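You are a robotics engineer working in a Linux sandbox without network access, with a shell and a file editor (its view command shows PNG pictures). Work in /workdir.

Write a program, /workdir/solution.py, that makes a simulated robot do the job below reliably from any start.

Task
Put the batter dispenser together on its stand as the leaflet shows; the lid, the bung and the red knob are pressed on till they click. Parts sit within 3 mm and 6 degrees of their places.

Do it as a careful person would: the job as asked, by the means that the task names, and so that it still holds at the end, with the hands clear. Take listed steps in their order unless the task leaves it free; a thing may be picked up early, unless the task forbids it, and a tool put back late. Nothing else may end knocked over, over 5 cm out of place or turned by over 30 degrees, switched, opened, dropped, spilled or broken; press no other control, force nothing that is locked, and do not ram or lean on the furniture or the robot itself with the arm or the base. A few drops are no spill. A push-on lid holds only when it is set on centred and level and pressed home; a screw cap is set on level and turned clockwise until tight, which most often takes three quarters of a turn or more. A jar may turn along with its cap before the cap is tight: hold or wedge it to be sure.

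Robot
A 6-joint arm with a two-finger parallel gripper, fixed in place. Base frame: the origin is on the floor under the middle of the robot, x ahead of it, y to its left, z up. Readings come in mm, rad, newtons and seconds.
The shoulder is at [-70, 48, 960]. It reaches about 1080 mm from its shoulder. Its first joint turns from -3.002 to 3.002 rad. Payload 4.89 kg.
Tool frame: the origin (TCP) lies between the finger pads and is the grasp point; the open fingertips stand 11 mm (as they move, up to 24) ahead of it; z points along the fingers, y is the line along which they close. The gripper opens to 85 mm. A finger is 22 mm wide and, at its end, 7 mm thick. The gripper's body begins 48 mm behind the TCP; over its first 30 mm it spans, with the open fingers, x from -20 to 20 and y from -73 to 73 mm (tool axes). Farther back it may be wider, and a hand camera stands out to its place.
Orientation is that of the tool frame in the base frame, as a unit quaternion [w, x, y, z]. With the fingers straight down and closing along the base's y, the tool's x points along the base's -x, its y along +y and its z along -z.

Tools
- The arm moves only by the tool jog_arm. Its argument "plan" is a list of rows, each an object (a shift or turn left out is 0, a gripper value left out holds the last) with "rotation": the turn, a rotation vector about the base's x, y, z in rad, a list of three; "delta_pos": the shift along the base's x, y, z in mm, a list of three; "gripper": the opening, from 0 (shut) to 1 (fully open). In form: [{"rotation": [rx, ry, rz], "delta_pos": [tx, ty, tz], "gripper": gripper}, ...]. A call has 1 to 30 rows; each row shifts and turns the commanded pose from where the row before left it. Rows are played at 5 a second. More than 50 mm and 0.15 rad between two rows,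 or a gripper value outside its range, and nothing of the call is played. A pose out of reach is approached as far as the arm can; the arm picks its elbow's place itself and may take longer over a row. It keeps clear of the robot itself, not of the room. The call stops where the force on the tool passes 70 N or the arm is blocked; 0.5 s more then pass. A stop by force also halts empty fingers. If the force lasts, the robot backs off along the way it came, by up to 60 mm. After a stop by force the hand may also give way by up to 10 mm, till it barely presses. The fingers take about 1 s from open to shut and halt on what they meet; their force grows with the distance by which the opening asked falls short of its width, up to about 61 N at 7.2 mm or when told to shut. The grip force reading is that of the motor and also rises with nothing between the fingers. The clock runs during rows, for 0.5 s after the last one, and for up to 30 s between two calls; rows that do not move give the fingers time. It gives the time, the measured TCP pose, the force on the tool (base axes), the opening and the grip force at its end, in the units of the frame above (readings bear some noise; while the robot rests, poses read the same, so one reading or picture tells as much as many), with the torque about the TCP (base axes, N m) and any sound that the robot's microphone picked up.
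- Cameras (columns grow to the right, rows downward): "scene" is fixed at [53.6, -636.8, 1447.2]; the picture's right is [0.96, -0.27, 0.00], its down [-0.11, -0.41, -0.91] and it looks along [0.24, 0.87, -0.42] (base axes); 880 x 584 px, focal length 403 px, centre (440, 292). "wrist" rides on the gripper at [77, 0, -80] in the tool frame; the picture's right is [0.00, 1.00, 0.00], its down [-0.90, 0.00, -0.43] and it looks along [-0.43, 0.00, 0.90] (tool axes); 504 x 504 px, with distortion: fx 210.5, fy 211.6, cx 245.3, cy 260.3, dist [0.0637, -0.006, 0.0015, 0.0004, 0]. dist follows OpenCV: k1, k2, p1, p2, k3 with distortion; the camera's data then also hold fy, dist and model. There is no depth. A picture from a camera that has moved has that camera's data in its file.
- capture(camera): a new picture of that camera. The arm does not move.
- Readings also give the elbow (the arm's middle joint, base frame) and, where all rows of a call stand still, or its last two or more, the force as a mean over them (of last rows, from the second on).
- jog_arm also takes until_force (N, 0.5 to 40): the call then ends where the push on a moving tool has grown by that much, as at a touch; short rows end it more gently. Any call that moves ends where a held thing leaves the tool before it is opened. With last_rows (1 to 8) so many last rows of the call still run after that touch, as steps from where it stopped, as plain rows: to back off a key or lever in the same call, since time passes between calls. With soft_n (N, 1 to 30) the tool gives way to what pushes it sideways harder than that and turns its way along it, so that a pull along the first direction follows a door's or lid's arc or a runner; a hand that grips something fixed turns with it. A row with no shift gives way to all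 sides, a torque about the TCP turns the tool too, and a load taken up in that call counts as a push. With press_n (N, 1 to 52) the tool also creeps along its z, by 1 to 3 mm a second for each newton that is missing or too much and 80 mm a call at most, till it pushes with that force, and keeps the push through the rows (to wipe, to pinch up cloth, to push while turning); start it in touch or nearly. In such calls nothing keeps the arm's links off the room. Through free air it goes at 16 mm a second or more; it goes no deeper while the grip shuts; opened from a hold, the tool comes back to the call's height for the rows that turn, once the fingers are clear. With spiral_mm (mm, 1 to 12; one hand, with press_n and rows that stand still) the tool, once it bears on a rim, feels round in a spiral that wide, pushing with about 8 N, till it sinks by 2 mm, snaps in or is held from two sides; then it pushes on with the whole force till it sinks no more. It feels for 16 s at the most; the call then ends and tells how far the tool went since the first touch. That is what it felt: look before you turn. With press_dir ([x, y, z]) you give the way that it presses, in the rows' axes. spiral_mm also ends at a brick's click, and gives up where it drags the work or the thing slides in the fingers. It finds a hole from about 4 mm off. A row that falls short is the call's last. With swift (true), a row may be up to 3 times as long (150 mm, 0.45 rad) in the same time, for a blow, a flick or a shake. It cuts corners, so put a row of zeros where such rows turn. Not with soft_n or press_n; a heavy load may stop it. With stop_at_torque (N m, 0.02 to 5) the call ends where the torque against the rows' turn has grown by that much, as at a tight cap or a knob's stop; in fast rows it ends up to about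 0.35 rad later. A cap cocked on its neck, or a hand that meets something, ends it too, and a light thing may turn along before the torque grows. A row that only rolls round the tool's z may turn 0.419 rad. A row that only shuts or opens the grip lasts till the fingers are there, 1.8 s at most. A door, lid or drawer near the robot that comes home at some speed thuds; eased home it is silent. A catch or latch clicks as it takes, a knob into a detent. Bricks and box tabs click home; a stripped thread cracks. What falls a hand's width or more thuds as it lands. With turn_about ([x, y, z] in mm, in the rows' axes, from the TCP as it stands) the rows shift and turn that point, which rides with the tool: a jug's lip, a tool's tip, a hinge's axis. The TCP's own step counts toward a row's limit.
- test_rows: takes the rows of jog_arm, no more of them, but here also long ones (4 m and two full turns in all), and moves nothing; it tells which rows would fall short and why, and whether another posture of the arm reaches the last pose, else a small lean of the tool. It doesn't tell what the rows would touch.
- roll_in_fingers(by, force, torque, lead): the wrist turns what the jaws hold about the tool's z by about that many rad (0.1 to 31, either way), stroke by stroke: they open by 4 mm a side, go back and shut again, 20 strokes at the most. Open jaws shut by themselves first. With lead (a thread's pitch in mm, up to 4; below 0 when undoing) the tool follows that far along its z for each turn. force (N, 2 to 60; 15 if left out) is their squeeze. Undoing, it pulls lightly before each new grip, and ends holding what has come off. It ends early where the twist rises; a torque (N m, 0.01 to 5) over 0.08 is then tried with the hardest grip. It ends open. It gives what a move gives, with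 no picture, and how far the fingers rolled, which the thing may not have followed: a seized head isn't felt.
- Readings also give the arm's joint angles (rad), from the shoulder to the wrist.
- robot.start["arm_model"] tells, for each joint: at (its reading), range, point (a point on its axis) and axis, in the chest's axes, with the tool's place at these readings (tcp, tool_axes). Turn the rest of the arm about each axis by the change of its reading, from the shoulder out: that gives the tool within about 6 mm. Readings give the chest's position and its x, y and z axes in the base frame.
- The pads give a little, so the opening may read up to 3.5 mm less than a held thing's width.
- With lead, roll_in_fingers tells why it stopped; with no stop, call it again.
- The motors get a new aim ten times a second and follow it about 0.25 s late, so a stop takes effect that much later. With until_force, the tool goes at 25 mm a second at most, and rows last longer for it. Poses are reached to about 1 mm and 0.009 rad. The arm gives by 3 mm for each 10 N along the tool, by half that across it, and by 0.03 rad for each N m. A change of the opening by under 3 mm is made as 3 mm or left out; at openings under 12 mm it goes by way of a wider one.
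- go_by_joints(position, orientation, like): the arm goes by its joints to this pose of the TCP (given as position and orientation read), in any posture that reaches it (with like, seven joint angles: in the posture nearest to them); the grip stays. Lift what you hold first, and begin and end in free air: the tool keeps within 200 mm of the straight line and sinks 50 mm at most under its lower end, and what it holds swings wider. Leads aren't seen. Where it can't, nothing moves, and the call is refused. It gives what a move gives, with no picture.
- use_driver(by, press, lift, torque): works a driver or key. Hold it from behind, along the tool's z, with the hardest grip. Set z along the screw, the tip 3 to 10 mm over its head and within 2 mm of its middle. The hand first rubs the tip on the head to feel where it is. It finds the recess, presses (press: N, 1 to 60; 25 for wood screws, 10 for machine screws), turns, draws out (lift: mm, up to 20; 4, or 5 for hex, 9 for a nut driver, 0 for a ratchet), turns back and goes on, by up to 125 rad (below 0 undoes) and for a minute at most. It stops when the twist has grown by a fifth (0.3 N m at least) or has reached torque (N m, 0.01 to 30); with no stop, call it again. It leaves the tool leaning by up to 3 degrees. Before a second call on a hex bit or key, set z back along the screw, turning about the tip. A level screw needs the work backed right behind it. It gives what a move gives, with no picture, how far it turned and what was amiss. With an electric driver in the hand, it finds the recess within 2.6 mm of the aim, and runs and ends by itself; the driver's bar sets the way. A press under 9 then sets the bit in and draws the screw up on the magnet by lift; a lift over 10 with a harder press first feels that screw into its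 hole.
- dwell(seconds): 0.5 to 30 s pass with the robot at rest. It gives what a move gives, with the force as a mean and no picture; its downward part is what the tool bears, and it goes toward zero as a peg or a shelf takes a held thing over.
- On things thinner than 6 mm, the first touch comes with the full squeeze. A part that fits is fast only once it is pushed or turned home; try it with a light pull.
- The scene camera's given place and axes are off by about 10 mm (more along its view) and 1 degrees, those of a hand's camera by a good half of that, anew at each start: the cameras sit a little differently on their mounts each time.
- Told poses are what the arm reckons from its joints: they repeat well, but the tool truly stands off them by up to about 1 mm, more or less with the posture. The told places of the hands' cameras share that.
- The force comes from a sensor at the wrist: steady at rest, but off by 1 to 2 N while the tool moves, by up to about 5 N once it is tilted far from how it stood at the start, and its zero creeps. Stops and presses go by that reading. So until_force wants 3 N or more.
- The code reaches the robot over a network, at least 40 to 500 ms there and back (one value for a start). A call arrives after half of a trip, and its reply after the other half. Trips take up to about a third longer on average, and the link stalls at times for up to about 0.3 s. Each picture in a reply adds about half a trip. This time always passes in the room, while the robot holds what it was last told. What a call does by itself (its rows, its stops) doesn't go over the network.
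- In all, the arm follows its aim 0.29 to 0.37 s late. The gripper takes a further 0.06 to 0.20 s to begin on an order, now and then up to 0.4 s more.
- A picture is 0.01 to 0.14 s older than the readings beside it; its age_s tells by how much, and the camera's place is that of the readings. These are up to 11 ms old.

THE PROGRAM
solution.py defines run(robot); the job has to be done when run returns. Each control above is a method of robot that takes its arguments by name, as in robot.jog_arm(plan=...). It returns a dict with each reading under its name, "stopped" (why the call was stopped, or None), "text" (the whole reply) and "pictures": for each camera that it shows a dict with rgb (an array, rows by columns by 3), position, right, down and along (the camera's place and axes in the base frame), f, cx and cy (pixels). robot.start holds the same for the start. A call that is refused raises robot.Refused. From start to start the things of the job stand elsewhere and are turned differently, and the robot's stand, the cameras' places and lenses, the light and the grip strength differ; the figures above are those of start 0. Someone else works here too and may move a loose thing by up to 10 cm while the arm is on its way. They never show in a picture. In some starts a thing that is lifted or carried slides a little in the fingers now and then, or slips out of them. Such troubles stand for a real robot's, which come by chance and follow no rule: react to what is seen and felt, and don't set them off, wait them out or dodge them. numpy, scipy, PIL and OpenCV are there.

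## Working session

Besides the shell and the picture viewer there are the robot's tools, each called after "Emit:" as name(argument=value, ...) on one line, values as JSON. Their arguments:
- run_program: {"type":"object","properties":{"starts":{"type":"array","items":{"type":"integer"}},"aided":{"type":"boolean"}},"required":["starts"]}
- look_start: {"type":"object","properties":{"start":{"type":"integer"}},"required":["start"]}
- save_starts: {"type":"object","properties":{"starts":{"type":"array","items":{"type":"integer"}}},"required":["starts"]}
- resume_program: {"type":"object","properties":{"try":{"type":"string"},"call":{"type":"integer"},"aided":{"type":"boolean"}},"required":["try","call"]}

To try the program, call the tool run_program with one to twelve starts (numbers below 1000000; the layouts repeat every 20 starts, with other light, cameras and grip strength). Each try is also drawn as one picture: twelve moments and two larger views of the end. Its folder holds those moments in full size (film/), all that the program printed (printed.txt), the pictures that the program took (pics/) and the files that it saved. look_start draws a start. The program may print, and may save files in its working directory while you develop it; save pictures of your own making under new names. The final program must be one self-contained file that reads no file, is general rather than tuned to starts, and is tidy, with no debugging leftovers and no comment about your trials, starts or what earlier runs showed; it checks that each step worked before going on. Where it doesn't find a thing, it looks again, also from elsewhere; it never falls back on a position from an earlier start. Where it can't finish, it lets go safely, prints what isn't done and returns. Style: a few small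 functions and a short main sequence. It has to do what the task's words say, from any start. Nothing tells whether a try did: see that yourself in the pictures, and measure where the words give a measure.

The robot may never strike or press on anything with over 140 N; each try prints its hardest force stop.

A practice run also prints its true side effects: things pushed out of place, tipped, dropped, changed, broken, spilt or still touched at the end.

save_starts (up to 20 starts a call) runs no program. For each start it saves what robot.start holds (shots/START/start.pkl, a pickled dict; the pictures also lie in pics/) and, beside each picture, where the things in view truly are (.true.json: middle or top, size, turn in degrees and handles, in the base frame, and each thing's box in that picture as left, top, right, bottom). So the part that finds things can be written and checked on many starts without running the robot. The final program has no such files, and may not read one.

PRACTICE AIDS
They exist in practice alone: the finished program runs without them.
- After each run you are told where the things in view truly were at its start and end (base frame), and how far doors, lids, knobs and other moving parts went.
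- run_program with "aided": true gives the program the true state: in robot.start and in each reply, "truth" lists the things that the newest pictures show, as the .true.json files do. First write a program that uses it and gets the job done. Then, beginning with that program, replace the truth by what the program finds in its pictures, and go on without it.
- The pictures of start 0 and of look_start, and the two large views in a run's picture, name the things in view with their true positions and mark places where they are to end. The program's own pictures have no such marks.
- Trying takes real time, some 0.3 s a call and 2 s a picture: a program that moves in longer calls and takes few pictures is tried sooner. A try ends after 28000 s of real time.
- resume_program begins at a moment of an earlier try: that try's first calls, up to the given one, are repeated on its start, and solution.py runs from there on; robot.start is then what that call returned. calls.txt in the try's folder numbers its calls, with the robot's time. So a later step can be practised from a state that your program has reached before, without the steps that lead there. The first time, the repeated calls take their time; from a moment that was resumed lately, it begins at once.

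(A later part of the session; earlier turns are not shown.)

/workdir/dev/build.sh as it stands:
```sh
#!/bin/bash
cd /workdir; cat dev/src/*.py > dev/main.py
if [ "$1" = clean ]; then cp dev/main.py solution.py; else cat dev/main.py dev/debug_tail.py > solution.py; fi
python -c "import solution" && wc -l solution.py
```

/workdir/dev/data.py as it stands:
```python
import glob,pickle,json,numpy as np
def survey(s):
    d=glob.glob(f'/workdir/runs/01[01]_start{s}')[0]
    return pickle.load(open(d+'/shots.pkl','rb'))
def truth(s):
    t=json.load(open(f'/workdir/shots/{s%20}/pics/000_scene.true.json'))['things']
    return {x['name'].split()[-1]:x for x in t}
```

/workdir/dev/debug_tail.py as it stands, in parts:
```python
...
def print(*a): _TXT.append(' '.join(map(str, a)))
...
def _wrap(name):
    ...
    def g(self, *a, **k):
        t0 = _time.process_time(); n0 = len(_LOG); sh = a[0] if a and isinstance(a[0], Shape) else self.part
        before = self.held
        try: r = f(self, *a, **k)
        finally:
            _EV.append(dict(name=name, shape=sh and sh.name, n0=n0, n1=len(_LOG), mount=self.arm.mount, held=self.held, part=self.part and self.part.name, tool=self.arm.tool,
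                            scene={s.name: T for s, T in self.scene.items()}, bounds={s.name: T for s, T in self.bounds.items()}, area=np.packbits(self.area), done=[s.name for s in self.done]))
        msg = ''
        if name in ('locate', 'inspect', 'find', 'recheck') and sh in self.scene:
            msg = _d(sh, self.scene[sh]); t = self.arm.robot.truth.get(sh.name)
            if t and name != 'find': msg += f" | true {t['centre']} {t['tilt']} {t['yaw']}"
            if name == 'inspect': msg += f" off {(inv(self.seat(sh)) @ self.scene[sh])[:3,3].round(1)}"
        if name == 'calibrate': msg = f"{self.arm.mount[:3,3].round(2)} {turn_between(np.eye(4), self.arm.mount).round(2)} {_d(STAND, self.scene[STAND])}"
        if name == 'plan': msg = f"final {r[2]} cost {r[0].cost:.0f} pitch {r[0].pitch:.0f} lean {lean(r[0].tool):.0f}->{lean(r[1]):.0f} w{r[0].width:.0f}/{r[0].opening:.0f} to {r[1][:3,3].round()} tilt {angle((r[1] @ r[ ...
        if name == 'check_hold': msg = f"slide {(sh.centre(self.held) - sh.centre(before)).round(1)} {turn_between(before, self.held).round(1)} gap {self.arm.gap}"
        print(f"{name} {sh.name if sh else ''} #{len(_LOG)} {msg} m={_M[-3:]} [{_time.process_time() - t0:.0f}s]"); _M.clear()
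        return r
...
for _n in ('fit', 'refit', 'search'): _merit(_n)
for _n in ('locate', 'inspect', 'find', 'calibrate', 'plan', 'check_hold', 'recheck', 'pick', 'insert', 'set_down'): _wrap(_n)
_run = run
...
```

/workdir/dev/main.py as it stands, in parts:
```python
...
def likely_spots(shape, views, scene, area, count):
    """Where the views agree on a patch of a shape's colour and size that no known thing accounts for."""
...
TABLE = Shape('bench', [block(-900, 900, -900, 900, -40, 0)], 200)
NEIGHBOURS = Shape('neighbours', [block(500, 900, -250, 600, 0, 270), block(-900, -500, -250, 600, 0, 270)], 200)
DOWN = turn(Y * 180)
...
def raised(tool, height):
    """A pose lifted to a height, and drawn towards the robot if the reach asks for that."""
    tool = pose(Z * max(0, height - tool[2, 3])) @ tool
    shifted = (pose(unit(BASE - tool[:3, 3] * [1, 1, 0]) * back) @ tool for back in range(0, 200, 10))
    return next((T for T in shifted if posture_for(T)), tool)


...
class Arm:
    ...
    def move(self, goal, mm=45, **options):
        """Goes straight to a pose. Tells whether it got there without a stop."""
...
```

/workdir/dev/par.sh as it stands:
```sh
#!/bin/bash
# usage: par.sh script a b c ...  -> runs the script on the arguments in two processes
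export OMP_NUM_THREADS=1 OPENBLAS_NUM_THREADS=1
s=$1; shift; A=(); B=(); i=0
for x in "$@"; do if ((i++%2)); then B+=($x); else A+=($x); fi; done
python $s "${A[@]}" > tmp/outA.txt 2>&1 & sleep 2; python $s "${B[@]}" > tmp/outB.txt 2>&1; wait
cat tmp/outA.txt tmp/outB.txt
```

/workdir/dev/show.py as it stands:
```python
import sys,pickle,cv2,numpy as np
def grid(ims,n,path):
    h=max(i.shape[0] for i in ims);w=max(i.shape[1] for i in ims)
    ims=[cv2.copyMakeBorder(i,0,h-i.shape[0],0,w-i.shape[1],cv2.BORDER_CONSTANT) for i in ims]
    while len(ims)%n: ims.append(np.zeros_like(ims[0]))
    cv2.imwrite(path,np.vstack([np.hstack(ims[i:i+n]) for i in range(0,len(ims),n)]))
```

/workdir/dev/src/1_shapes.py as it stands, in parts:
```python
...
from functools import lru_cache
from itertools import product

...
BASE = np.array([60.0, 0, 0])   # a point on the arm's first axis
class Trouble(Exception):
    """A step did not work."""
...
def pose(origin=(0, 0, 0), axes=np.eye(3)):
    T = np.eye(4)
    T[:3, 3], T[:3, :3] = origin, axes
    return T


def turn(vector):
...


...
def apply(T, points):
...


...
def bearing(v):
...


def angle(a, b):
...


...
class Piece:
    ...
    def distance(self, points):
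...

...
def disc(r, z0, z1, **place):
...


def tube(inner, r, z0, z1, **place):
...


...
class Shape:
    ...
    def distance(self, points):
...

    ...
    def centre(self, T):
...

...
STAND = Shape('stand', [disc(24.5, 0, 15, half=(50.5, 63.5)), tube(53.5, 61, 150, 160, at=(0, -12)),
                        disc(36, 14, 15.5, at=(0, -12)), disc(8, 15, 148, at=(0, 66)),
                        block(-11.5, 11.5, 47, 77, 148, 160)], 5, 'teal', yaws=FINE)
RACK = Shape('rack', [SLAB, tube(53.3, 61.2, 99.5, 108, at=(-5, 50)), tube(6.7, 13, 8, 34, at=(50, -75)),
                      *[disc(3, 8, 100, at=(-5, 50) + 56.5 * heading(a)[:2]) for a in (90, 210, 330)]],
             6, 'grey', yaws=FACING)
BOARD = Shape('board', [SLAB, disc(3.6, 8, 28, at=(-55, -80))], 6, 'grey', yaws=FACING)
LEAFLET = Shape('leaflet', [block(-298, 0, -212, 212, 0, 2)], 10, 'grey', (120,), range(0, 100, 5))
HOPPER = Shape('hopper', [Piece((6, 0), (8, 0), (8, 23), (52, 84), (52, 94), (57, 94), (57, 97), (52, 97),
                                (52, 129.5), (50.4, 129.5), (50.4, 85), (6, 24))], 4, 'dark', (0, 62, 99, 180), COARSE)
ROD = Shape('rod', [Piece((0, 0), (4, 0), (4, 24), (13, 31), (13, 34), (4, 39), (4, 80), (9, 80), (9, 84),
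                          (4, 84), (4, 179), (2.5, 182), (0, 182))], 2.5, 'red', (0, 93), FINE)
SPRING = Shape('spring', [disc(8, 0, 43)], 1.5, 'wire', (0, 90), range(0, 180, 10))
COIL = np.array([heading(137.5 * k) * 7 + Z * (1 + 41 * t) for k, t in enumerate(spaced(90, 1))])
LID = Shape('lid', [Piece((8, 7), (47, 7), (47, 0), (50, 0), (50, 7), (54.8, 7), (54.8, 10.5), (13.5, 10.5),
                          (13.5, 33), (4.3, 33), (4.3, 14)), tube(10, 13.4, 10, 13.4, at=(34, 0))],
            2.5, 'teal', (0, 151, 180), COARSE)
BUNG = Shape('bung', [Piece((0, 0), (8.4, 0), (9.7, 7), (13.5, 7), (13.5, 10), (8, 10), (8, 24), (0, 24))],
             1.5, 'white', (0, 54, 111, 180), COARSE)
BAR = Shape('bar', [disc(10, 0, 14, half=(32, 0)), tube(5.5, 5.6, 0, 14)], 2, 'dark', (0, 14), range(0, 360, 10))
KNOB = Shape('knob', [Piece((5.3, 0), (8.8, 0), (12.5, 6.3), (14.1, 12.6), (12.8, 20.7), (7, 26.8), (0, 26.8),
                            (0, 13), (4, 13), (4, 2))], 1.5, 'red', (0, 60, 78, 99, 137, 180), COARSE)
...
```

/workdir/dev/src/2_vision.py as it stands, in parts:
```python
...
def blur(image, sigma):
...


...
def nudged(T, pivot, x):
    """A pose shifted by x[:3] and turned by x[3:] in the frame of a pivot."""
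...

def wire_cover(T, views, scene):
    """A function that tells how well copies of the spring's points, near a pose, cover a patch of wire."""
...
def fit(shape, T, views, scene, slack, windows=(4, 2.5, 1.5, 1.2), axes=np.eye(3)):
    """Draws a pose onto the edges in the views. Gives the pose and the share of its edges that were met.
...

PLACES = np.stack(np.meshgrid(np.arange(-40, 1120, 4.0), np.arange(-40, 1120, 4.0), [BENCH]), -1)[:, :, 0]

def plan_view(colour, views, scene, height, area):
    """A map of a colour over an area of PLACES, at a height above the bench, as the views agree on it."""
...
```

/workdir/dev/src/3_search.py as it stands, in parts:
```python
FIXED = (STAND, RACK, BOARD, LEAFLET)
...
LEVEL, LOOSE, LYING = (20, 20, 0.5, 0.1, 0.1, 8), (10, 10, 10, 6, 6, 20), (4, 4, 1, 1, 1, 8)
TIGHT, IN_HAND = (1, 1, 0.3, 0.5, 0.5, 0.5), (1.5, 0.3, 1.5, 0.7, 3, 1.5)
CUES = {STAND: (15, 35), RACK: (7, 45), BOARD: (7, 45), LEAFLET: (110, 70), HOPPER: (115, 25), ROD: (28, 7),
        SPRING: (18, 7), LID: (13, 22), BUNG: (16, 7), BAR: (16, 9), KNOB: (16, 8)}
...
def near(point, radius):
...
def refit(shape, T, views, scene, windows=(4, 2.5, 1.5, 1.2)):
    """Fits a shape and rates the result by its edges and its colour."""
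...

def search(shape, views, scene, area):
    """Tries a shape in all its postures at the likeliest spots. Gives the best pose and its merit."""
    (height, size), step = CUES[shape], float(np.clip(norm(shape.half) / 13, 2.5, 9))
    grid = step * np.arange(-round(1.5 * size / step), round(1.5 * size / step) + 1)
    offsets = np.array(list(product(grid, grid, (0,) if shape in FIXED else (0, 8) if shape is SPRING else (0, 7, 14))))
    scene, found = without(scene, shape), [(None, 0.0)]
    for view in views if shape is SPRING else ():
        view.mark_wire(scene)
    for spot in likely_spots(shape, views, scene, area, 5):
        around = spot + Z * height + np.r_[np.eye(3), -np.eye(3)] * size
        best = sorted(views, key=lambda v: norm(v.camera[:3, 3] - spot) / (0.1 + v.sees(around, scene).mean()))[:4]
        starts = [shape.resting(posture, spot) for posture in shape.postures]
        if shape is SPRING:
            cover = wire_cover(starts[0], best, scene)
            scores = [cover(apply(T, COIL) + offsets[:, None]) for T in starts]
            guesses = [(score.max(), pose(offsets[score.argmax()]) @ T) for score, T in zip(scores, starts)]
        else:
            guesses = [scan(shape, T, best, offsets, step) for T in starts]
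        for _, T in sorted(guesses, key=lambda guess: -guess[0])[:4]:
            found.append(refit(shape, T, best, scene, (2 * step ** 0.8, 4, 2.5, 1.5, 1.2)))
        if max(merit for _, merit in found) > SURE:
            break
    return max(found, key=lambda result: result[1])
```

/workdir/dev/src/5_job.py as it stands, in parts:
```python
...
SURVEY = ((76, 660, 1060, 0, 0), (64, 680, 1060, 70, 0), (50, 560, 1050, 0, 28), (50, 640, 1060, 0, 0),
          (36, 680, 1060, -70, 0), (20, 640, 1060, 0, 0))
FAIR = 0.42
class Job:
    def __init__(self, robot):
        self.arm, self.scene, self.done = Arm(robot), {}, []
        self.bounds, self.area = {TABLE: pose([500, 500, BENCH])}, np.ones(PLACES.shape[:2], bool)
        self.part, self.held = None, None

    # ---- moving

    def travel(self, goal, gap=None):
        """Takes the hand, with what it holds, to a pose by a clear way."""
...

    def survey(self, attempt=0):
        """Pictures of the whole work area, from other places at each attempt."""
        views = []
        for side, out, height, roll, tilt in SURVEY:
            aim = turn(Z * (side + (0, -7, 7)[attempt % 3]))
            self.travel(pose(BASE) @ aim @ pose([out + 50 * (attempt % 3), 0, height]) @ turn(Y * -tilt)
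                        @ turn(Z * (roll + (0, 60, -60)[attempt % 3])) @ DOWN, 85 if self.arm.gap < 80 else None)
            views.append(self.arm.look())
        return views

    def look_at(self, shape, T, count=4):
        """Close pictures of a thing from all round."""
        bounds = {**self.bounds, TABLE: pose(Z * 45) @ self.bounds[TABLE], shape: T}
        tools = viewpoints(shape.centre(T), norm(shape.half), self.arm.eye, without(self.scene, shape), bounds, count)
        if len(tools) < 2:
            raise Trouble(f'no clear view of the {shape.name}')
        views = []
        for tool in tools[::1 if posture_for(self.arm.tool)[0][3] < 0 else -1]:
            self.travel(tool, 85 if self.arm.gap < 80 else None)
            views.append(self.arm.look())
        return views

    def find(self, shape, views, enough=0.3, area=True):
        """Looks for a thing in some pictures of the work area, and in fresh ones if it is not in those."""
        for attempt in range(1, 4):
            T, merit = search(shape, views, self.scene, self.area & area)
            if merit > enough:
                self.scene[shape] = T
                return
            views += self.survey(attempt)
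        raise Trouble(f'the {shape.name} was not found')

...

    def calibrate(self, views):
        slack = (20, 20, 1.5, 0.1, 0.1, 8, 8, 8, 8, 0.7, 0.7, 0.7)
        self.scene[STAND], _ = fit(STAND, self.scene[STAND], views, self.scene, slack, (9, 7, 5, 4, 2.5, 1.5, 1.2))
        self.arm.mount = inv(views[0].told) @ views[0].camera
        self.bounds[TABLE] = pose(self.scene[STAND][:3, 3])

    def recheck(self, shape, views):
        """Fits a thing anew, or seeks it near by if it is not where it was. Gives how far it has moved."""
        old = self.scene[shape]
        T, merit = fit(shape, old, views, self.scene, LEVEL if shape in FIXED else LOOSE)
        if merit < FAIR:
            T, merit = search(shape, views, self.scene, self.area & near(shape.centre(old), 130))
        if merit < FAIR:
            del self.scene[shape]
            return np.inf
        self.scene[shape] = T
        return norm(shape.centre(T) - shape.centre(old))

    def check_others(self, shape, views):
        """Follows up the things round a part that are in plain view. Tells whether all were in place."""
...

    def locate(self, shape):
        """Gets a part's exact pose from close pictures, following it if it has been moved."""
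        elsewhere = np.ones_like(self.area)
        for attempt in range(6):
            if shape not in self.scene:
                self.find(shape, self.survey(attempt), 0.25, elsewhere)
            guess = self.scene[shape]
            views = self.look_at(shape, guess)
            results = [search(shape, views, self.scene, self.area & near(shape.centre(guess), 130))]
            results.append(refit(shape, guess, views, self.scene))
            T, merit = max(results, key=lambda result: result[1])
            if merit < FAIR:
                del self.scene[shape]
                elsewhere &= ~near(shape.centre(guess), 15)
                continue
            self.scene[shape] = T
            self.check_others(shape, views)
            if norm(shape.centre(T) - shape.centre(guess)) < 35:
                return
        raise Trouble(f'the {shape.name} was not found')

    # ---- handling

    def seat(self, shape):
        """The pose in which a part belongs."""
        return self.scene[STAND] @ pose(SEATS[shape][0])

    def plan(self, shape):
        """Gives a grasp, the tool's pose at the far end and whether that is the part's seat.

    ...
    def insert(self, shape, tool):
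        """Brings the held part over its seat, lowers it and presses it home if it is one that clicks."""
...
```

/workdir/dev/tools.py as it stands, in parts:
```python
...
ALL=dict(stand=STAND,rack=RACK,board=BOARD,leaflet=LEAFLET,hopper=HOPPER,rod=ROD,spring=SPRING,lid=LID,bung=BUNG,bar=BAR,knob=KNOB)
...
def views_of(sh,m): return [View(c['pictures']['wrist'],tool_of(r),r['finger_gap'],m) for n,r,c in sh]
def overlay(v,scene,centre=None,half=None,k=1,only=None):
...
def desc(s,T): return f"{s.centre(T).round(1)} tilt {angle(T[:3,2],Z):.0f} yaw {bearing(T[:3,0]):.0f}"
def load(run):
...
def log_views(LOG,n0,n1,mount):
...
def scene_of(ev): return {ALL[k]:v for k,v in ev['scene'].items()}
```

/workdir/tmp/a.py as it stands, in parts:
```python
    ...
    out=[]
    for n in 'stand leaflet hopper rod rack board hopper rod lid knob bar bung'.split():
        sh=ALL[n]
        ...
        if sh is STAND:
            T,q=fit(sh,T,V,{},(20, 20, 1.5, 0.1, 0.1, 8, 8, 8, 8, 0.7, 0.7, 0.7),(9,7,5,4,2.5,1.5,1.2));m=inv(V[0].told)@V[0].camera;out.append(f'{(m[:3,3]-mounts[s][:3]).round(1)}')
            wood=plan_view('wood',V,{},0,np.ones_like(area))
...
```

```bash
cd /workdir && python - <<'E'
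p='dev/src/5_job.py';s=open(p).read()
a=s.index("    def calibrate(self, views):");b=s.index("    def recheck(")
s=s[:a]+'''    def calibrate(self, views):
        """Fits the stand and the camera's mount together. The foot is nearly square, so each side is tried."""
        results, ring = [], self.seat(HOPPER)
        for spin in (0, 90, 180, 270):
            for view in views:
                view.camera = view.told @ self.arm.mount
            start = nudged(self.scene[STAND], ring, [0, 0, 0, 0, 0, spin])
            T, met = fit(STAND, start, views, self.scene, WITH_MOUNT, (9, 7, 5, 4, 4, 2.5, 1.5, 1.2))
            results.append((met, T, inv(views[0].told) @ views[0].camera))
        _, self.scene[STAND], self.arm.mount = max(results, key=lambda result: result[0])
        self.bounds[TABLE] = pose(self.scene[STAND][:3, 3])
        for view in views:
            view.camera = view.told @ self.arm.mount

'''+s[b:]
open(p,'w').write(s)
p='dev/src/3_search.py';s=open(p).read()
s=s.replace("TIGHT, IN_HAND =","WITH_MOUNT = (20, 20, 1.5, 0.1, 0.1, 8, 8, 8, 8, 0.7, 0.7, 0.7)\nTIGHT, IN_HAND =")
open(p,'w').write(s)
E
cat > tmp/a2.py <<'E'
import sys;sys.path.insert(0,'dev')
from tools import *
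from types import SimpleNamespace as NS
mounts=pickle.load(open('dev/mounts.pkl','rb'))
f0=main.fit
for s in map(int,sys.argv[1:]):
    t=truth(s);V=views_of(survey(s),np.eye(4))
    j=Job.__new__(Job);j.arm=NS(mount=np.eye(4));j.scene={};j.bounds={}
    T,q=search(STAND,V,{},np.ones(PLACES.shape[:2],bool));j.scene[STAND]=T;out=[f"{q:.2f} e{norm(STAND.centre(T)-t['stand']['centre']):.0f}"]
    def f(*a,**k):
        r=f0(*a,**k);out.append(f'{r[1]*100:.0f}');return r
    main.fit=f
    for k in range(2):
        j.calibrate(V);T=j.scene[STAND]
        out.append(f"e{norm(STAND.centre(T)-t['stand']['centre']):.0f} {(j.arm.mount[:3,3]-mounts[s][:3]).round(1)}")
    main.fit=f0
    print(s,*out,flush=True)
E
time dev/par.sh tmp/a2.py $(seq 20 39)
```

```text
20 0.31 e25 43 55 76 44 e1 [ 1.2 -2.7  0.7] 76 49 48 56 e1 [ 1.1 -2.8  1. ]
22 0.25 e11 75 40 29 29 e1 [-1.9 -2.1  0.2] 75 55 50 50 e1 [-2.  -2.2  0. ]
24 0.31 e31 47 65 46 44 e4 [-0.2 -0.5 -1.5] 80 56 55 59 e1 [ 2.   0.5 -1.4]
26 0.33 e7 76 50 51 49 e1 [ 5.7 -4.5 -1.7] 76 51 51 49 e1 [ 5.8 -4.3 -2. ]
28 0.31 e25 56 50 48 75 e0 [-1.  -0.2 -2.3] 75 56 50 48 e1 [-1.  -0.  -2.1]
30 0.42 e7 77 58 51 52 e0 [ 0.2  0.6 -0.4] 77 58 51 52 e0 [ 0.1  0.6 -0.7]
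32 0.41 e20 60 49 51 79 e1 [ 0.3 -1.4 -0.3] 78 60 49 51 e1 [ 0.3 -1.4 -0.3]
34 0.22 e18 52 75 30 28 e0 [-3.8 -4.7  2.6] 75 48 50 53 e0 [-3.6 -4.6  2.6]
36 0.32 e17 52 46 48 73 e1 [ 2.   0.3 -2.7] 73 52 46 48 e1 [ 2.1  0.4 -3. ]
38 0.32 e18 60 52 48 80 e1 [ 0.8 -1.3  0.1] 80 60 55 49 e1 [ 0.8 -1.3  0.2]
21 0.37 e6 76 55 50 50 e1 [-1.2  3.5  5.4] 76 55 50 50 e1 [-1.2  3.5  5.6]
23 0.49 e7 76 48 53 46 e1 [-0.4  1.2  0.2] 76 48 53 46 e0 [-0.4  1.3 -0. ]
25 0.39 e20 51 72 48 46 e1 [ 1.   0.9 -2.3] 72 48 46 51 e1 [ 1.   0.9 -2.1]
27 0.39 e3 79 53 42 59 e2 [ 0.9 -4.7  2.4] 79 52 51 59 e2 [ 0.9 -4.8  2.5]
29 0.29 e27 46 68 46 43 e1 [ 2.9 -2.6  3. ] 68 46 43 46 e1 [ 2.9 -2.5  3.1]
31 0.32 e5 68 47 45 43 e1 [ 0.1  2.4 -1.4] 68 48 45 43 e1 [ 0.2  2.3 -1.6]
33 0.34 e21 48 75 56 49 e1 [1.4 0.3 0.2] 75 56 49 48 e1 [1.4 0.4 0.1]
35 0.26 e25 29 36 48 30 e14 [-1.3 -1.3 -2. ] 59 52 50 80 e2 [-1.6 -0.7 -2.8]
37 0.58 e4 74 54 50 48 e1 [0.3 0.5 0.1] 74 55 51 48 e1 [ 0.1  0.2 -0. ]
39 0.39 e22 55 72 48 45 e1 [ 0.3 -0.8 -1.1] 72 49 45 55 e1 [ 0.4 -0.5 -1.5]
real	2m14.877s
user	4m9.230s
sys	0m0.379s
```

```bash
cd /workdir && python - <<'E'
s=open('tmp/a.py').read()
s=s.replace("""            T,q=fit(sh,T,V,{},(20, 20, 1.5, 0.1, 0.1, 8, 8, 8, 8, 0.7, 0.7, 0.7),(9,7,5,4,2.5,1.5,1.2));m=inv(V[0].told)@V[0].camera;out.append(f'{(m[:3,3]-mounts[s][:3]).round(1)}')""",
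"""            j=Job.__new__(Job);j.arm=NS(mount=np.eye(4));j.scene={STAND:T};j.bounds={};j.calibrate(V);j.calibrate(V);T=j.scene[STAND];m=j.arm.mount""")
s=s.replace("mounts=pickle","from types import SimpleNamespace as NS\nmounts=pickle").replace("'stand leaflet hopper rod rack board hopper rod lid knob bar bung'","'stand leaflet hopper rod rack board lid knob bar bung spring'")
open('tmp/a.py','w').write(s)
E
time dev/par.sh tmp/a.py $(seq 20 39) | cut -d'|' -f 5-
```

```text
rac 74 y-46|boa 70 y-51|lid 61 e2 t0|kno 94 e1 t4|bar 78 e1 t0|bun 64 e9 t-61|spr 58 e7 t0
rac 46 y-29|boa 87 y-46|lid 68 e2 t1|kno 85 e2 t-81|bar 79 e2 t1|bun 85 e1 t2|spr 51 e2 t0
rac 62 y-44|boa 52 y-45|lid 70 e1 t0|kno 86 e10 t58|bar 61 e8 t8|bun 80 e1 t1|spr 58 e2 t-0
rac 28 y-52|boa 43 y-45|lid 67 e2 t1|kno 87 e1 t5|bar 81 e1 t1|bun 55 e2 t-66|spr 53 e1 t0
rac 61 y-45|boa 73 y-50|lid 68 e1 t1|kno 88 e1 t4|bar 46 e3 t-25|bun 84 e1 t2|spr 62 e7 t0
rac 81 y-43|boa 78 y-45|lid 70 e1 t0|kno 86 e1 t-179|bar 86 e1 t1|bun 84 e0 t1|spr 48 e1 t0
rac 36 y-52|boa 78 y-46|lid 73 e2 t1|kno 93 e2 t2|bar 80 e1 t-1|bun 84 e1 t1|spr 64 e7 t0
rac 65 y-45|boa 78 y-48|lid 64 e2 t2|kno 84 e2 t1|bar 79 e1 t0|bun 80 e1 t1|spr 51 e7 t0
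rac 77 y-48|boa 73 y-45|lid 71 e2 t1|kno 90 e2 t2|bar 83 e1 t1|bun 81 e0 t-1|spr 52 e1 t0
rac 53 y-44|boa 83 y-45|lid 72 e2 t1|kno 93 e2 t4|bar 62 e4 t-5|bun 81 e1 t0|spr 50 e8 t0
rac 69 y-38|boa 77 y-49|lid 72 e1 t1|kno 92 e1 t3|bar 80 e0 t-1|bun 79 e1 t-1|spr 68 e8 t0
rac 75 y-42|boa 77 y-49|lid 70 e1 t0|kno 91 e1 t2|bar 86 e0 t0|bun 83 e0 t2|spr 49 e2 t0
rac 73 y-43|boa 71 y-38|lid 49 e7 t-3|kno 77 e2 t-54|bar 78 e0 t0|bun 78 e1 t1|spr 52 e7 t0
rac 72 y-51|boa 82 y-45|lid 70 e1 t1|kno 86 e2 t-4|bar 72 e2 t-1|bun 84 e1 t2|spr 55 e8 t0
rac 60 y-43|boa 65 y-38|lid 66 e1 t1|kno 75 e2 t-81|bar 78 e1 t2|bun 74 e1 t3|spr 37 e1 t0
rac 64 y-39|boa 74 y-44|lid 64 e1 t2|kno 91 e1 t4|bar 76 e2 t1|bun 73 e1 t4|spr 61 e8 t0
rac 54 y-41|boa 81 y-43|lid 71 e1 t1|kno 84 e1 t-20|bar 61 e9 t1|bun 86 e1 t2|spr 60 e7 t0
rac 75 y-33|boa 80 y-44|lid 71 e4 t1|kno 75 e2 t-97|bar 84 e2 t1|bun 83 e3 t3|spr 60 e7 t0
rac 74 y-46|boa 81 y-45|lid 72 e1 t1|kno 87 e1 t-179|bar 76 e3 t1|bun 66 e1 t9|spr 57 e8 t0
rac 67 y-48|boa 70 y-45|lid 66 e2 t1|kno 93 e1 t3|bar 59 e9 t1|bun 84 e1 t1|spr 52 e1 t-0
real	5m54.955s
user	10m48.356s
sys	0m0.679s
```

```bash
cd /workdir && cat > tmp/e.py <<'E'
import sys;sys.path.insert(0,'dev')
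from tools import *
ims=[]
for s in (22,26,32):
    sc,m,area=pickle.load(open(f'tmp/scene{s}.pkl','rb'));scene={ALL[k]:v for k,v in sc.items()}
    V=views_of(survey(s),m)
    t=json.load(open(f'/workdir/shots/{s%20}/pics/000_scene.true.json'))['things']
    print(s,[(x['centre'],x['yaw']) for x in t if 'board' in x['name']],desc(RACK,scene[RACK]),desc(BOARD,scene[BOARD]))
    sub={k:scene[k] for k in (STAND,LEAFLET,HOPPER,ROD)}
    print([p[:2].tolist() for p in likely_spots(RACK,V,sub,area,5)])
    ims+=[overlay(v,scene,only=(RACK,BOARD)) for v in (V[0],V[1],V[3],V[5])]
grid(ims,4,'tmp/o.png')
E
python tmp/e.py
```

```text
22 [([573.0, 358.0, 749.0], -46.0)] [224.1 663.7 789. ] tilt 0 yaw -29 [573.3 358.9 749.5] tilt 0 yaw -46
[[576.0, 284.0], [496.0, 344.0], [312.0, 716.0], [600.0, 464.0], [220.0, 576.0]]
26 [] [353.1 632.2 788.7] tilt 0 yaw -52 [641.  287.  749.3] tilt 0 yaw -45
[[656.0, 220.0], [792.0, 340.0], [572.0, 316.0], [692.0, 440.0], [268.0, 624.0]]
32 [([603.0, 462.0, 749.0], -52.0)] [603.  461.5 789.3] tilt 0 yaw -52 [300.6 775.4 749.1] tilt 0 yaw -46
[[516.0, 464.0], [584.0, 384.0], [708.0, 476.0], [208.0, 748.0], [272.0, 672.0]]
```

View /workdir/tmp/o.png

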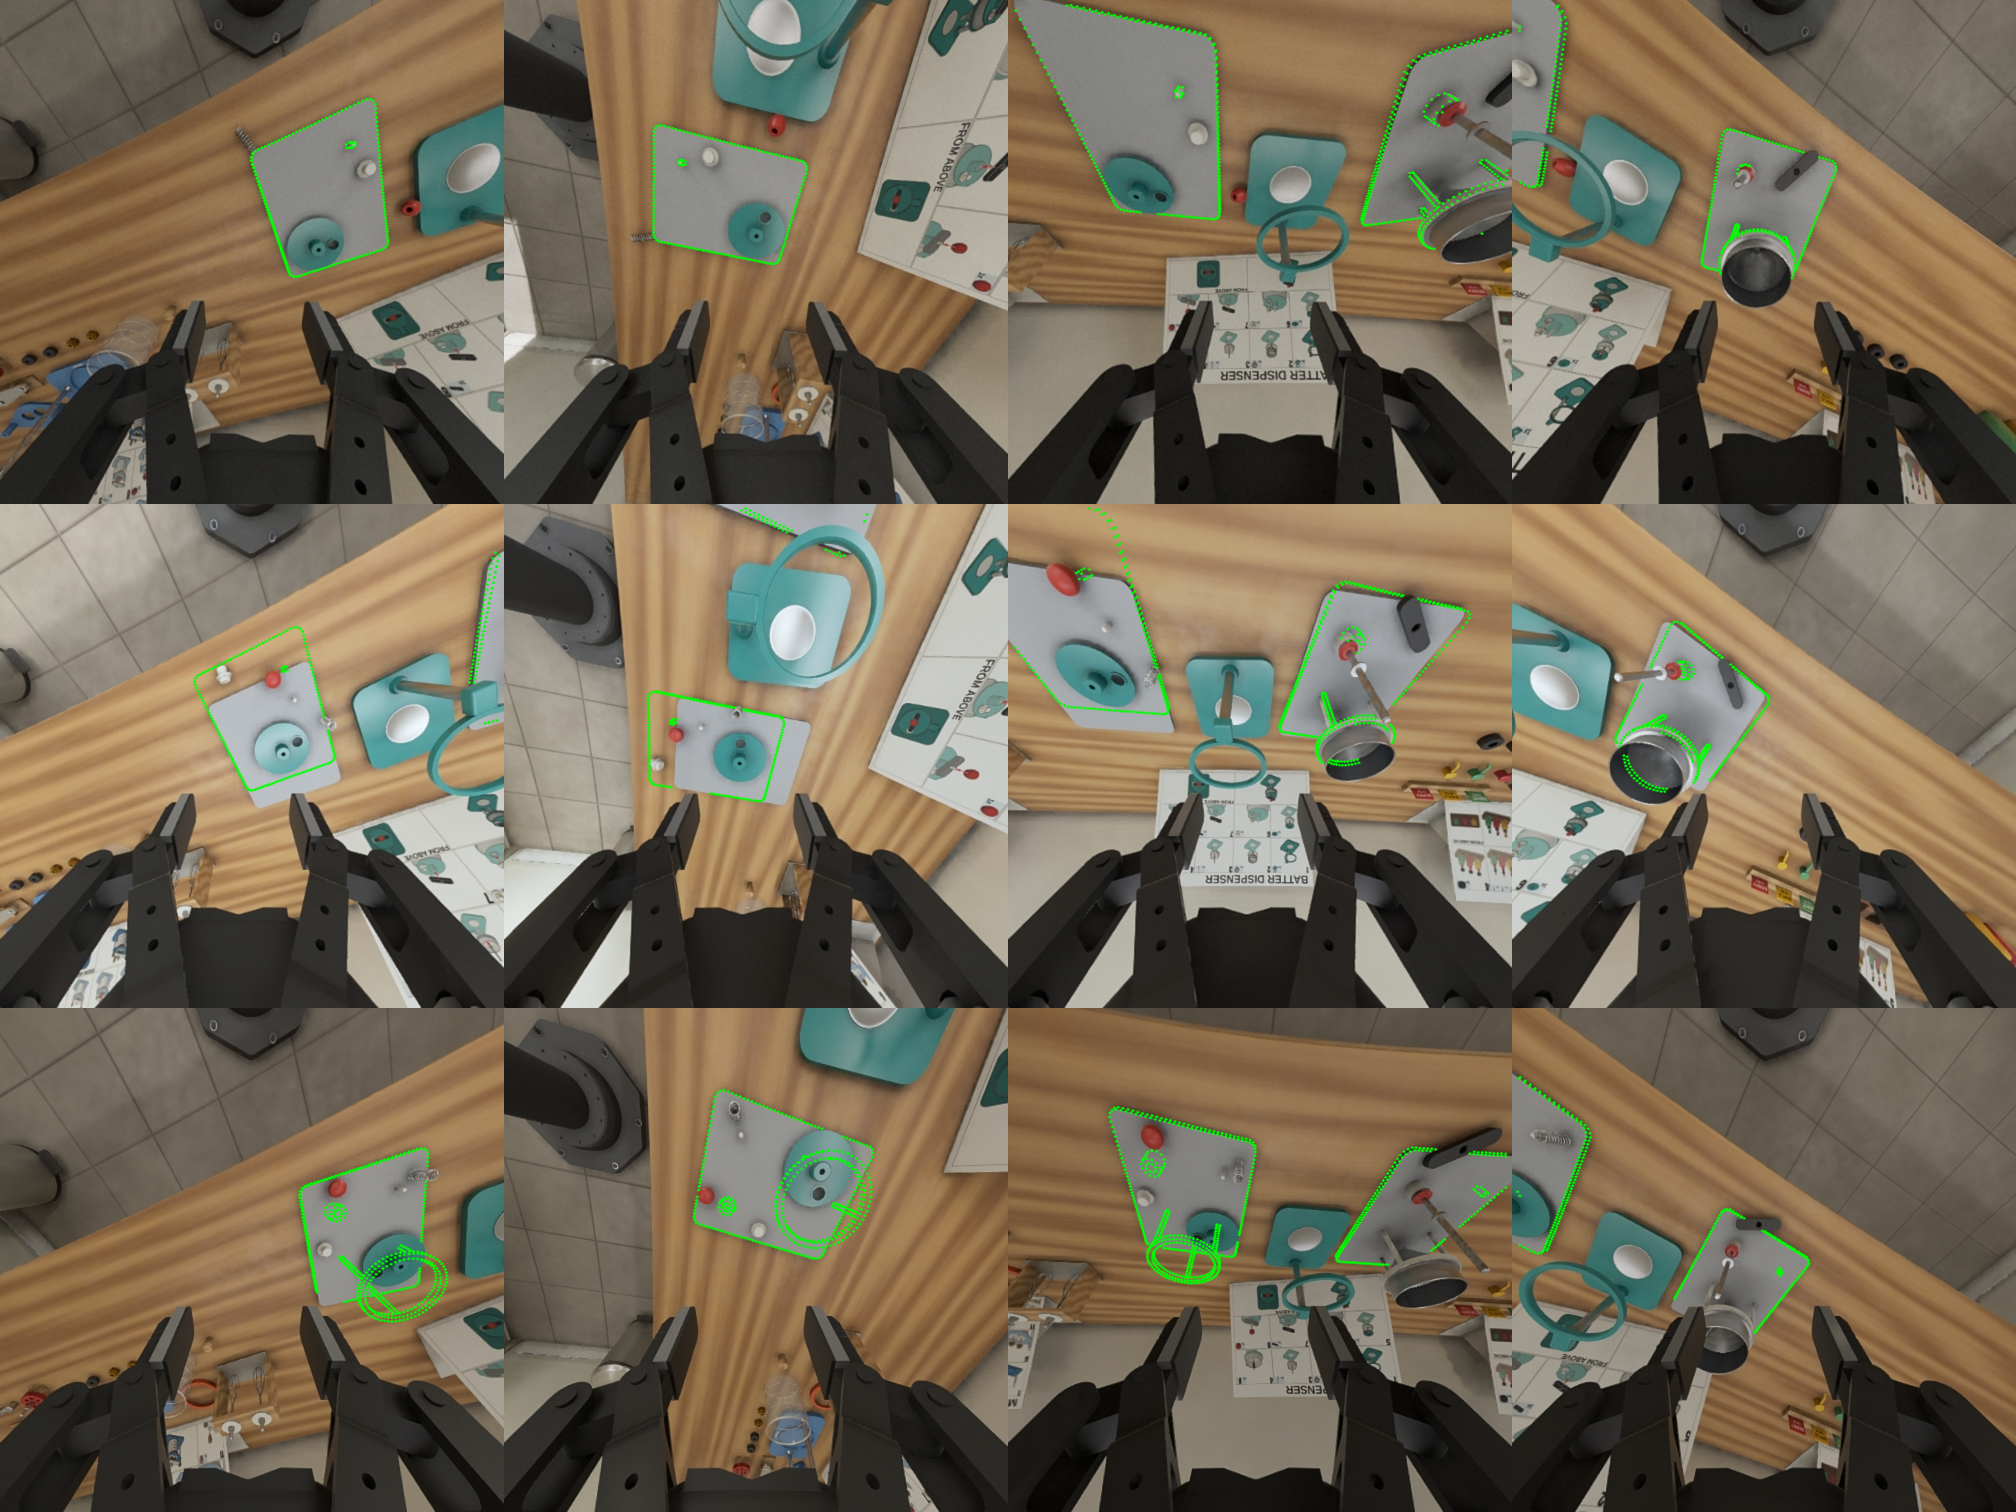

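```bash
cd /workdir && sed -i 's/RACK: (7, 45), BOARD: (7, 45)/RACK: (7, 70), BOARD: (7, 70)/' dev/src/3_search.py && cat > tmp/a3.py <<'E'
import sys;sys.path.insert(0,'dev')
from tools import *
for s in map(int,sys.argv[1:]):
    sc,m,area=pickle.load(open(f'tmp/scene{s}.pkl','rb'));scene={ALL[k]:v for k,v in sc.items()}
    V=views_of(survey(s),m);sub={k:scene[k] for k in (STAND,LEAFLET,HOPPER,ROD)};out=[]
    for sh in (RACK,BOARD):
        t0=time.time();T,q=search(sh,V,sub,area);sub[sh]=T;sc[sh.name]=T
        out.append(f'{sh.name} {q:.2f} {T[:2,3].round()} y{bearing(T[:3,0]):.0f} {time.time()-t0:.0f}s')
    print(s,*out,flush=True);pickle.dump((sc,m,area),open(f'tmp/scene{s}.pkl','wb'))
E
time dev/par.sh tmp/a3.py $(seq 20 39)
```

```text
20 rack 0.75 [434. 643.] y-46 4s board 0.70 [759. 342.] y-51 1s
22 rack 0.72 [224. 665.] y-30 3s board 0.87 [573. 359.] y-46 1s
24 rack 0.76 [408. 619.] y-44 2s board 0.85 [714. 289.] y-45 1s
26 rack 0.70 [358. 632.] y-48 2s board 0.82 [679. 325.] y-45 1s
28 rack 0.61 [290. 714.] y-45 4s board 0.73 [624. 407.] y-50 1s
30 rack 0.81 [275. 768.] y-43 4s board 0.78 [573. 431.] y-45 1s
32 rack 0.72 [301. 775.] y-46 4s board 0.83 [603. 461.] y-52 1s
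34 rack 0.66 [360. 573.] y-45 2s board 0.78 [706. 247.] y-48 1s
36 rack 0.76 [310. 655.] y-48 3s board 0.73 [643. 361.] y-45 1s
38 rack 0.72 [394. 681.] y-44 4s board 0.84 [715. 361.] y-45 1s
21 rack 0.68 [236. 739.] y-38 4s board 0.77 [586. 437.] y-49 1s
23 rack 0.76 [399. 671.] y-42 2s board 0.77 [714. 347.] y-49 1s
25 rack 0.73 [379. 598.] y-43 2s board 0.71 [722. 299.] y-38 1s
27 rack 0.73 [403. 669.] y-51 4s board 0.81 [714. 361.] y-45 1s
29 rack 0.60 [360. 643.] y-43 3s board 0.65 [669. 326.] y-38 1s
31 rack 0.64 [304. 595.] y-39 3s board 0.74 [636. 281.] y-44 1s
33 rack 0.68 [318. 741.] y-41 4s board 0.81 [641. 441.] y-43 1s
35 rack 0.75 [307. 754.] y-33 4s board 0.80 [646. 428.] y-44 1s
37 rack 0.74 [241. 716.] y-46 4s board 0.81 [537. 397.] y-45 1s
39 rack 0.67 [448. 715.] y-48 2s board 0.70 [750. 396.] y-45 1s
real	0m48.320s
user	1m26.996s
sys	0m0.334s
```

```bash
cd /workdir && python - <<'E'
p='dev/src/1_shapes.py';s=open(p).read()
s=s.replace("[disc(8, 0, 43)], 1.5, 'wire'","[tube(6.5, 8, 0, 43)], 1.5, 'wire'")
open(p,'w').write(s)
p='dev/src/3_search.py';s=open(p).read()
s=s.replace("(0,) if shape in FIXED else (0, 8) if shape is SPRING else (0, 7, 14))))","(0,) if shape in (*FIXED, SPRING) else (0, 7, 14))))")
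s=s.replace('''            cover = wire_cover(starts[0], best, scene)
            scores = [cover(apply(T, COIL) + offsets[:, None]) for T in starts]
            guesses = [(score.max(), pose(offsets[score.argmax()]) @ T) for score, T in zip(scores, starts)]
''','''            guesses = scan_spring(starts, best, scene, offsets + floor(spot + offsets, scene)[:, None] * Z)
''')
s=s.replace('''def search(shape''','''def floor(spots, scene):
    """How far above the bench a thing rests at each of some spots on it."""
    fixed = {shape: T for shape, T in scene.items() if shape in FIXED}
    return np.max([height * (distance(spots + Z * (height - 4), fixed, 1) < 0) for height in (8, 15)], 0)


def search(shape''')
open(p,'w').write(s)
p='dev/src/2_vision.py';s=open(p).read()
s=s.replace('''PLACES = np''','''def scan_spring(starts, views, scene, offsets):
    """For each of some poses of the spring, the shifted copy that best covers wire, with a score."""
    cover = wire_cover(starts[0], views, scene)
    scores = [cover(apply(T, COIL) + offsets[:, None]) for T in starts]
    return [(score.max(), pose(offsets[score.argmax()]) @ T) for score, T in zip(scores, starts)]


PLACES = np''')
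open(p,'w').write(s)
E
cat > tmp/a4.py <<'E'
import sys;sys.path.insert(0,'dev')
from tools import *
for s in map(int,sys.argv[1:]):
    sc,m,area=pickle.load(open(f'tmp/scene{s}.pkl','rb'));scene={ALL[k]:v for k,v in sc.items() if k!='spring'}
    V=views_of(survey(s),m);t=truth(s)['spring'];t0=time.time()
    T,q=search(SPRING,V,scene,area);dt=time.time()-t0
    T2,q2=search(SPRING,V,scene,area&~near(np.array(t['centre']),40))
    print(s,f"{q:.2f} {(SPRING.centre(T)-t['centre']).round(1)} t{angle(T[:3,2],Z):.0f} 2nd {q2:.2f} {SPRING.centre(T2).round() if q2 else ''} onboard {apply(inv(scene[BOARD]),np.array(t['centre'])).round()} {dt:.0f}s",flush=True)
E
dev/par.sh tmp/a4.py $(seq 20 39); cat > tmp/d.py <<'E'
import sys;sys.path.insert(0,'dev')
from tools import *
st,LOG,EV=load('013')
ev=[e for e in EV if e['name']=='find' and e['shape']=='spring']
vs=log_views(LOG,139,152,ev[1]['mount'])[:4];sc=scene_of(ev[1])
T,q=search(SPRING,vs,sc,near(np.array([619,266]),130));print(desc(SPRING,T),q)
T,q=refit(SPRING,sc[SPRING],vs,sc);print(desc(SPRING,T),q)
E
python tmp/d.py
```

```text
20 0.59 [-1.  -0.6  0.4] t0 2nd 0.37 [705. 403. 763.] onboard [ -67. -116.   29.] 1s
22 0.51 [-0.7 -1.4 -0.3] t90 2nd 0.23 [ 343. 1030.  743.] onboard [  98. -149.    8.] 1s
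24 0.58 [-2.1 -0.1 -0.6] t90 2nd 0.44 [678. 157. 764.] onboard [-127.   81.    8.] 1s
26 0.54 [ 0. -1.  1.] t0 2nd 0.15 [492. 458. 758.] onboard [-98. -16.  29.] 1s
28 0.62 [-0.3 -0.4  0.3] t0 2nd 0.23 [437. 989. 743.] onboard [ 17. -74.  29.] 1s
30 0.48 [0.3 0.2 0.7] t0 2nd 0.25 [ 356. 1076.  743.] onboard [-55. 129.  29.] 1s
32 0.67 [-0.3  0.1  0.3] t0 2nd 0.25 [894. 442. 743.] onboard [-78. -95.  29.] 1s
34 0.52 [-1.7  0.2  0.7] t0 2nd 0.12 [573. 471. 758.] onboard [ 41. -75.  29.] 1s
36 0.52 [0.5 0.1 0.7] t0 2nd 0.17 [620. 634. 743.] onboard [ -70. -126.   29.] 1s
38 0.51 [-0.4  0.1  0.1] t0 2nd 0.24 [684. 463. 750.] onboard [ 79. -47.  29.] 2s
21 0.67 [ 0.1 -0.5 -0. ] t0 2nd 0.19 [577. 675. 743.] onboard [-70.  -8.  29.] 1s
23 0.49 [ 1.7 -0.9  0.8] t0 2nd 0.20 [858. 471. 743.] onboard [  -1. -125.   29.] 1s
25 0.52 [-1.7 -0.6  0.2] t0 2nd 0.37 [797. 247. 764.] onboard [-52.  42.  29.] 1s
27 0.55 [-0.6  1.2  0. ] t0 2nd 0.28 [533. 746. 743.] onboard [  73. -122.   30.] 2s
29 0.37 [-0.3 -0.1  0.4] t0 2nd 0.31 [764. 234. 755.] onboard [ 62. -22.  29.] 1s
31 0.59 [ 0.4 -0.1  0.1] t0 2nd 0.19 [405. 964. 743.] onboard [-74.   7.  30.] 1s
33 0.61 [-0.4 -0.6  0.4] t0 2nd 0.30 [921. 412. 743.] onboard [-92. -53.  29.] 1s
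35 0.61 [ 0.3 -0.1  0.3] t0 2nd 0.26 [930. 408. 743.] onboard [  40. -114.   28.] 1s
37 0.57 [-0.8  0.4  0.2] t0 2nd 0.11 [500. 683. 743.] onboard [ -90. -113.   29.] 1s
39 0.52 [-0.5  1.1 -0.1] t90 2nd 0.24 [912. 496. 743.] onboard [130. -71.   8.] 1s
[619.3 265.7 764.3] tilt 0 yaw 2 0.5437429250640919
[619.5 265.7 766.4] tilt 4 yaw 2 0.5380676044244679
```

```bash
cd /workdir && python - <<'E'
p='dev/src/5_job.py';s=open(p).read()
a=s.index("    def find(self");b=s.index("    def calibrate(self")
s=s[:a]+'''    def spot(self, shape, views, enough=0.3, area=True):
        """Looks for a thing in some pictures. Tells whether it is there."""
        T, merit = search(shape, views, self.scene, self.area & area)
        if merit > enough:
            self.scene[shape] = T
        return merit > enough

    def find(self, shape, views, enough=0.3, area=True):
        """Looks for a thing in some pictures of the work area, and in fresh ones if it is not in those."""
        for _ in range(4):
            if views and self.spot(shape, views, enough, area):
                return
            views += self.survey()
        raise Trouble(f'the {shape.name} was not found')

    def take_stock(self):
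        """Finds everything on the bench, and measures the camera's mount on the stand."""
        scene, views = self.scene, []
        self.arm.move(raised(self.arm.tool, 1060))
        self.find(STAND, views, 0.15)
        for _ in range(2):
            self.calibrate(views)
        wood = np.argwhere(blur(plan_view('wood', views, {}, 0, self.area), 2) > 0.4)[:, ::-1].astype(np.int32)
        self.area = cv2.fillConvexPoly(np.zeros(self.area.shape, np.uint8), cv2.convexHull(wood), 1) > 0
        self.area &= norm(PLACES - scene[STAND][:3, 3], axis=-1) < 490
        self.find(LEAFLET, views)
        self.area &= distance(PLACES, {LEAFLET: scene[LEAFLET] @ pose(Z * 200)}, 300) > 215
        for shape in (HOPPER, ROD):
            self.find(shape, views)
        self.calibrate(views + self.look_at(STAND, scene[STAND]))
        for shape in (RACK, BOARD):
            self.find(shape, views, FAIR)
        for shape in (HOPPER, ROD, LID, KNOB, BAR, BUNG, SPRING):
            self.spot(shape, views)
        self.bounds[NEIGHBOURS] = pose(scene[STAND][:3, 3]) @ turn(Z * bearing((scene[BOARD] - scene[RACK])[:3, 3]))

'''+s[b:]
s=s.replace('''    def survey(self, attempt=0):
        """Pictures of the whole work area, from other places at each attempt."""
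        views = []
        for side, out, height, roll, tilt in SURVEY:
            aim = turn(Z * (side + (0, -7, 7)[attempt % 3]))
            self.travel(pose(BASE) @ aim @ pose([out + 50 * (attempt % 3), 0, height]) @ turn(Y * -tilt)
                        @ turn(Z * (roll + (0, 60, -60)[attempt % 3])) @ DOWN, 85 if self.arm.gap < 80 else None)
''','''    def survey(self):
        """Pictures of the whole work area, from other places than the last time."""
        views, (aside, further, twist) = [], next(self.variations)
        for side, out, height, roll, tilt in SURVEY:
            self.travel(pose(BASE) @ turn(Z * (side + aside)) @ pose([out + further, 0, height]) @ turn(Y * -tilt)
                        @ turn(Z * (roll + twist)) @ DOWN, 85 if self.arm.gap < 80 else None)
''')
s=s.replace("        self.part, self.held = None, None\n","        self.part, self.held = None, None\n        self.variations = cycle([(0, 0, 0), (-7, 50, 60), (7, 100, -60)])\n")
a=s.index("    def locate(self");b=s.index("    # ---- handling")
s=s[:a]+'''    def locate(self, shape):
        """Gets a part's exact pose from close pictures, following it if it has been moved."""
        elsewhere = np.ones_like(self.area)
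        for _ in range(6):
            if shape not in self.scene:
                self.find(shape, [], 0.25, elsewhere)
            guess = self.scene[shape]
            views = self.look_at(shape, guess)
            results = [search(shape, views, self.scene, self.area & near(shape.centre(guess), 130)),
                       refit(shape, guess, views, self.scene)] if len(views) > 1 else [(None, 0)]
            T, merit = max(results, key=lambda result: result[1])
            if merit < FAIR:
                del self.scene[shape]
                elsewhere &= ~near(shape.centre(guess), 15)
                continue
            self.scene[shape] = T
            self.check_others(shape, views)
            if norm(shape.centre(T) - shape.centre(guess)) < 35:
                return
        raise Trouble(f'the {shape.name} was not found')

'''+s[b:]
s=s.replace('''        if len(tools) < 2:
            raise Trouble(f'no clear view of the {shape.name}')
''','')
open(p,'w').write(s)
p='dev/src/1_shapes.py';s=open(p).read()
s=s.replace("import product","import cycle, product")
open(p,'w').write(s)
p='dev/debug_tail.py';s=open(p).read()
s=s.replace("'inspect', 'find', 'recheck') and","'inspect', 'spot', 'recheck') and").replace("name != 'find'","name != 'spot'").replace("'inspect', 'find', 'calibrate'","'inspect', 'spot', 'calibrate'")
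open(p,'w').write(s)
E
dev/build.sh
```

```text
1107 solution.py
```

Emit:
run_program(starts=[43], aided=true)

```text
start 43: the program ran to its end; ended at 156 s after 49 calls; force stops 1, the hardest at 88 N; side effects: dispenser hopper is still touched; picture: runs/014_start43/film.png
truly, at the start (base frame, mm): dispenser stand middle [581.0, 535.0, 815.0], turned 121.0 degrees; batter hopper middle [429.0, 711.0, 814.0], turned -42.0 degrees; valve rod middle [387.0, 581.0, 834.0], turned -42.0 degrees; valve spring middle [619.0, 266.0, 764.0], turned -5.0 degrees; lifting bar middle [379.0, 642.0, 750.0], turned -41.0 degrees; hopper lid middle [781.0, 319.0, 759.0], turned 100.0 degrees; filler bung middle [686.0, 250.0, 755.0], turned -49.0 degrees; red rod knob middle [592.0, 334.0, 756.0], turned -76.0 degrees; grey prep board middle [400.0, 671.0, 789.0], turned -42.0 degrees
truly, at the end (base frame, mm): dispenser stand middle [581.0, 535.0, 815.0], turned 121.0 degrees; batter hopper middle [764.0, 444.0, 914.0], turned -105.0 degrees; valve rod middle [687.0, 425.0, 842.0], turned -126.0 degrees; valve spring middle [619.0, 266.0, 764.0], turned -5.0 degrees; lifting bar middle [959.0, 410.0, 742.0], turned -146.0 degrees; hopper lid middle [875.0, 240.0, 751.0], turned 112.0 degrees; filler bung middle [686.0, 250.0, 755.0], turned -49.0 degrees; red rod knob middle [593.0, 334.0, 756.0], turned -76.0 degrees; grey prep board middle [777.0, 420.0, 797.0], turned -127.0 degrees; grey prep board middle [714.0, 347.0, 749.0], turned -49.0 degrees; leaflet middle [775.0, 733.0, 868.0], turned -47.0 degrees; beater whisk middle [1093.0, 300.0, 819.0], turned -45.0 degrees
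Not in place: hopper, rod, spring, lid, bung, bar, knob end t=156.0 calls=49 cpu=52
```

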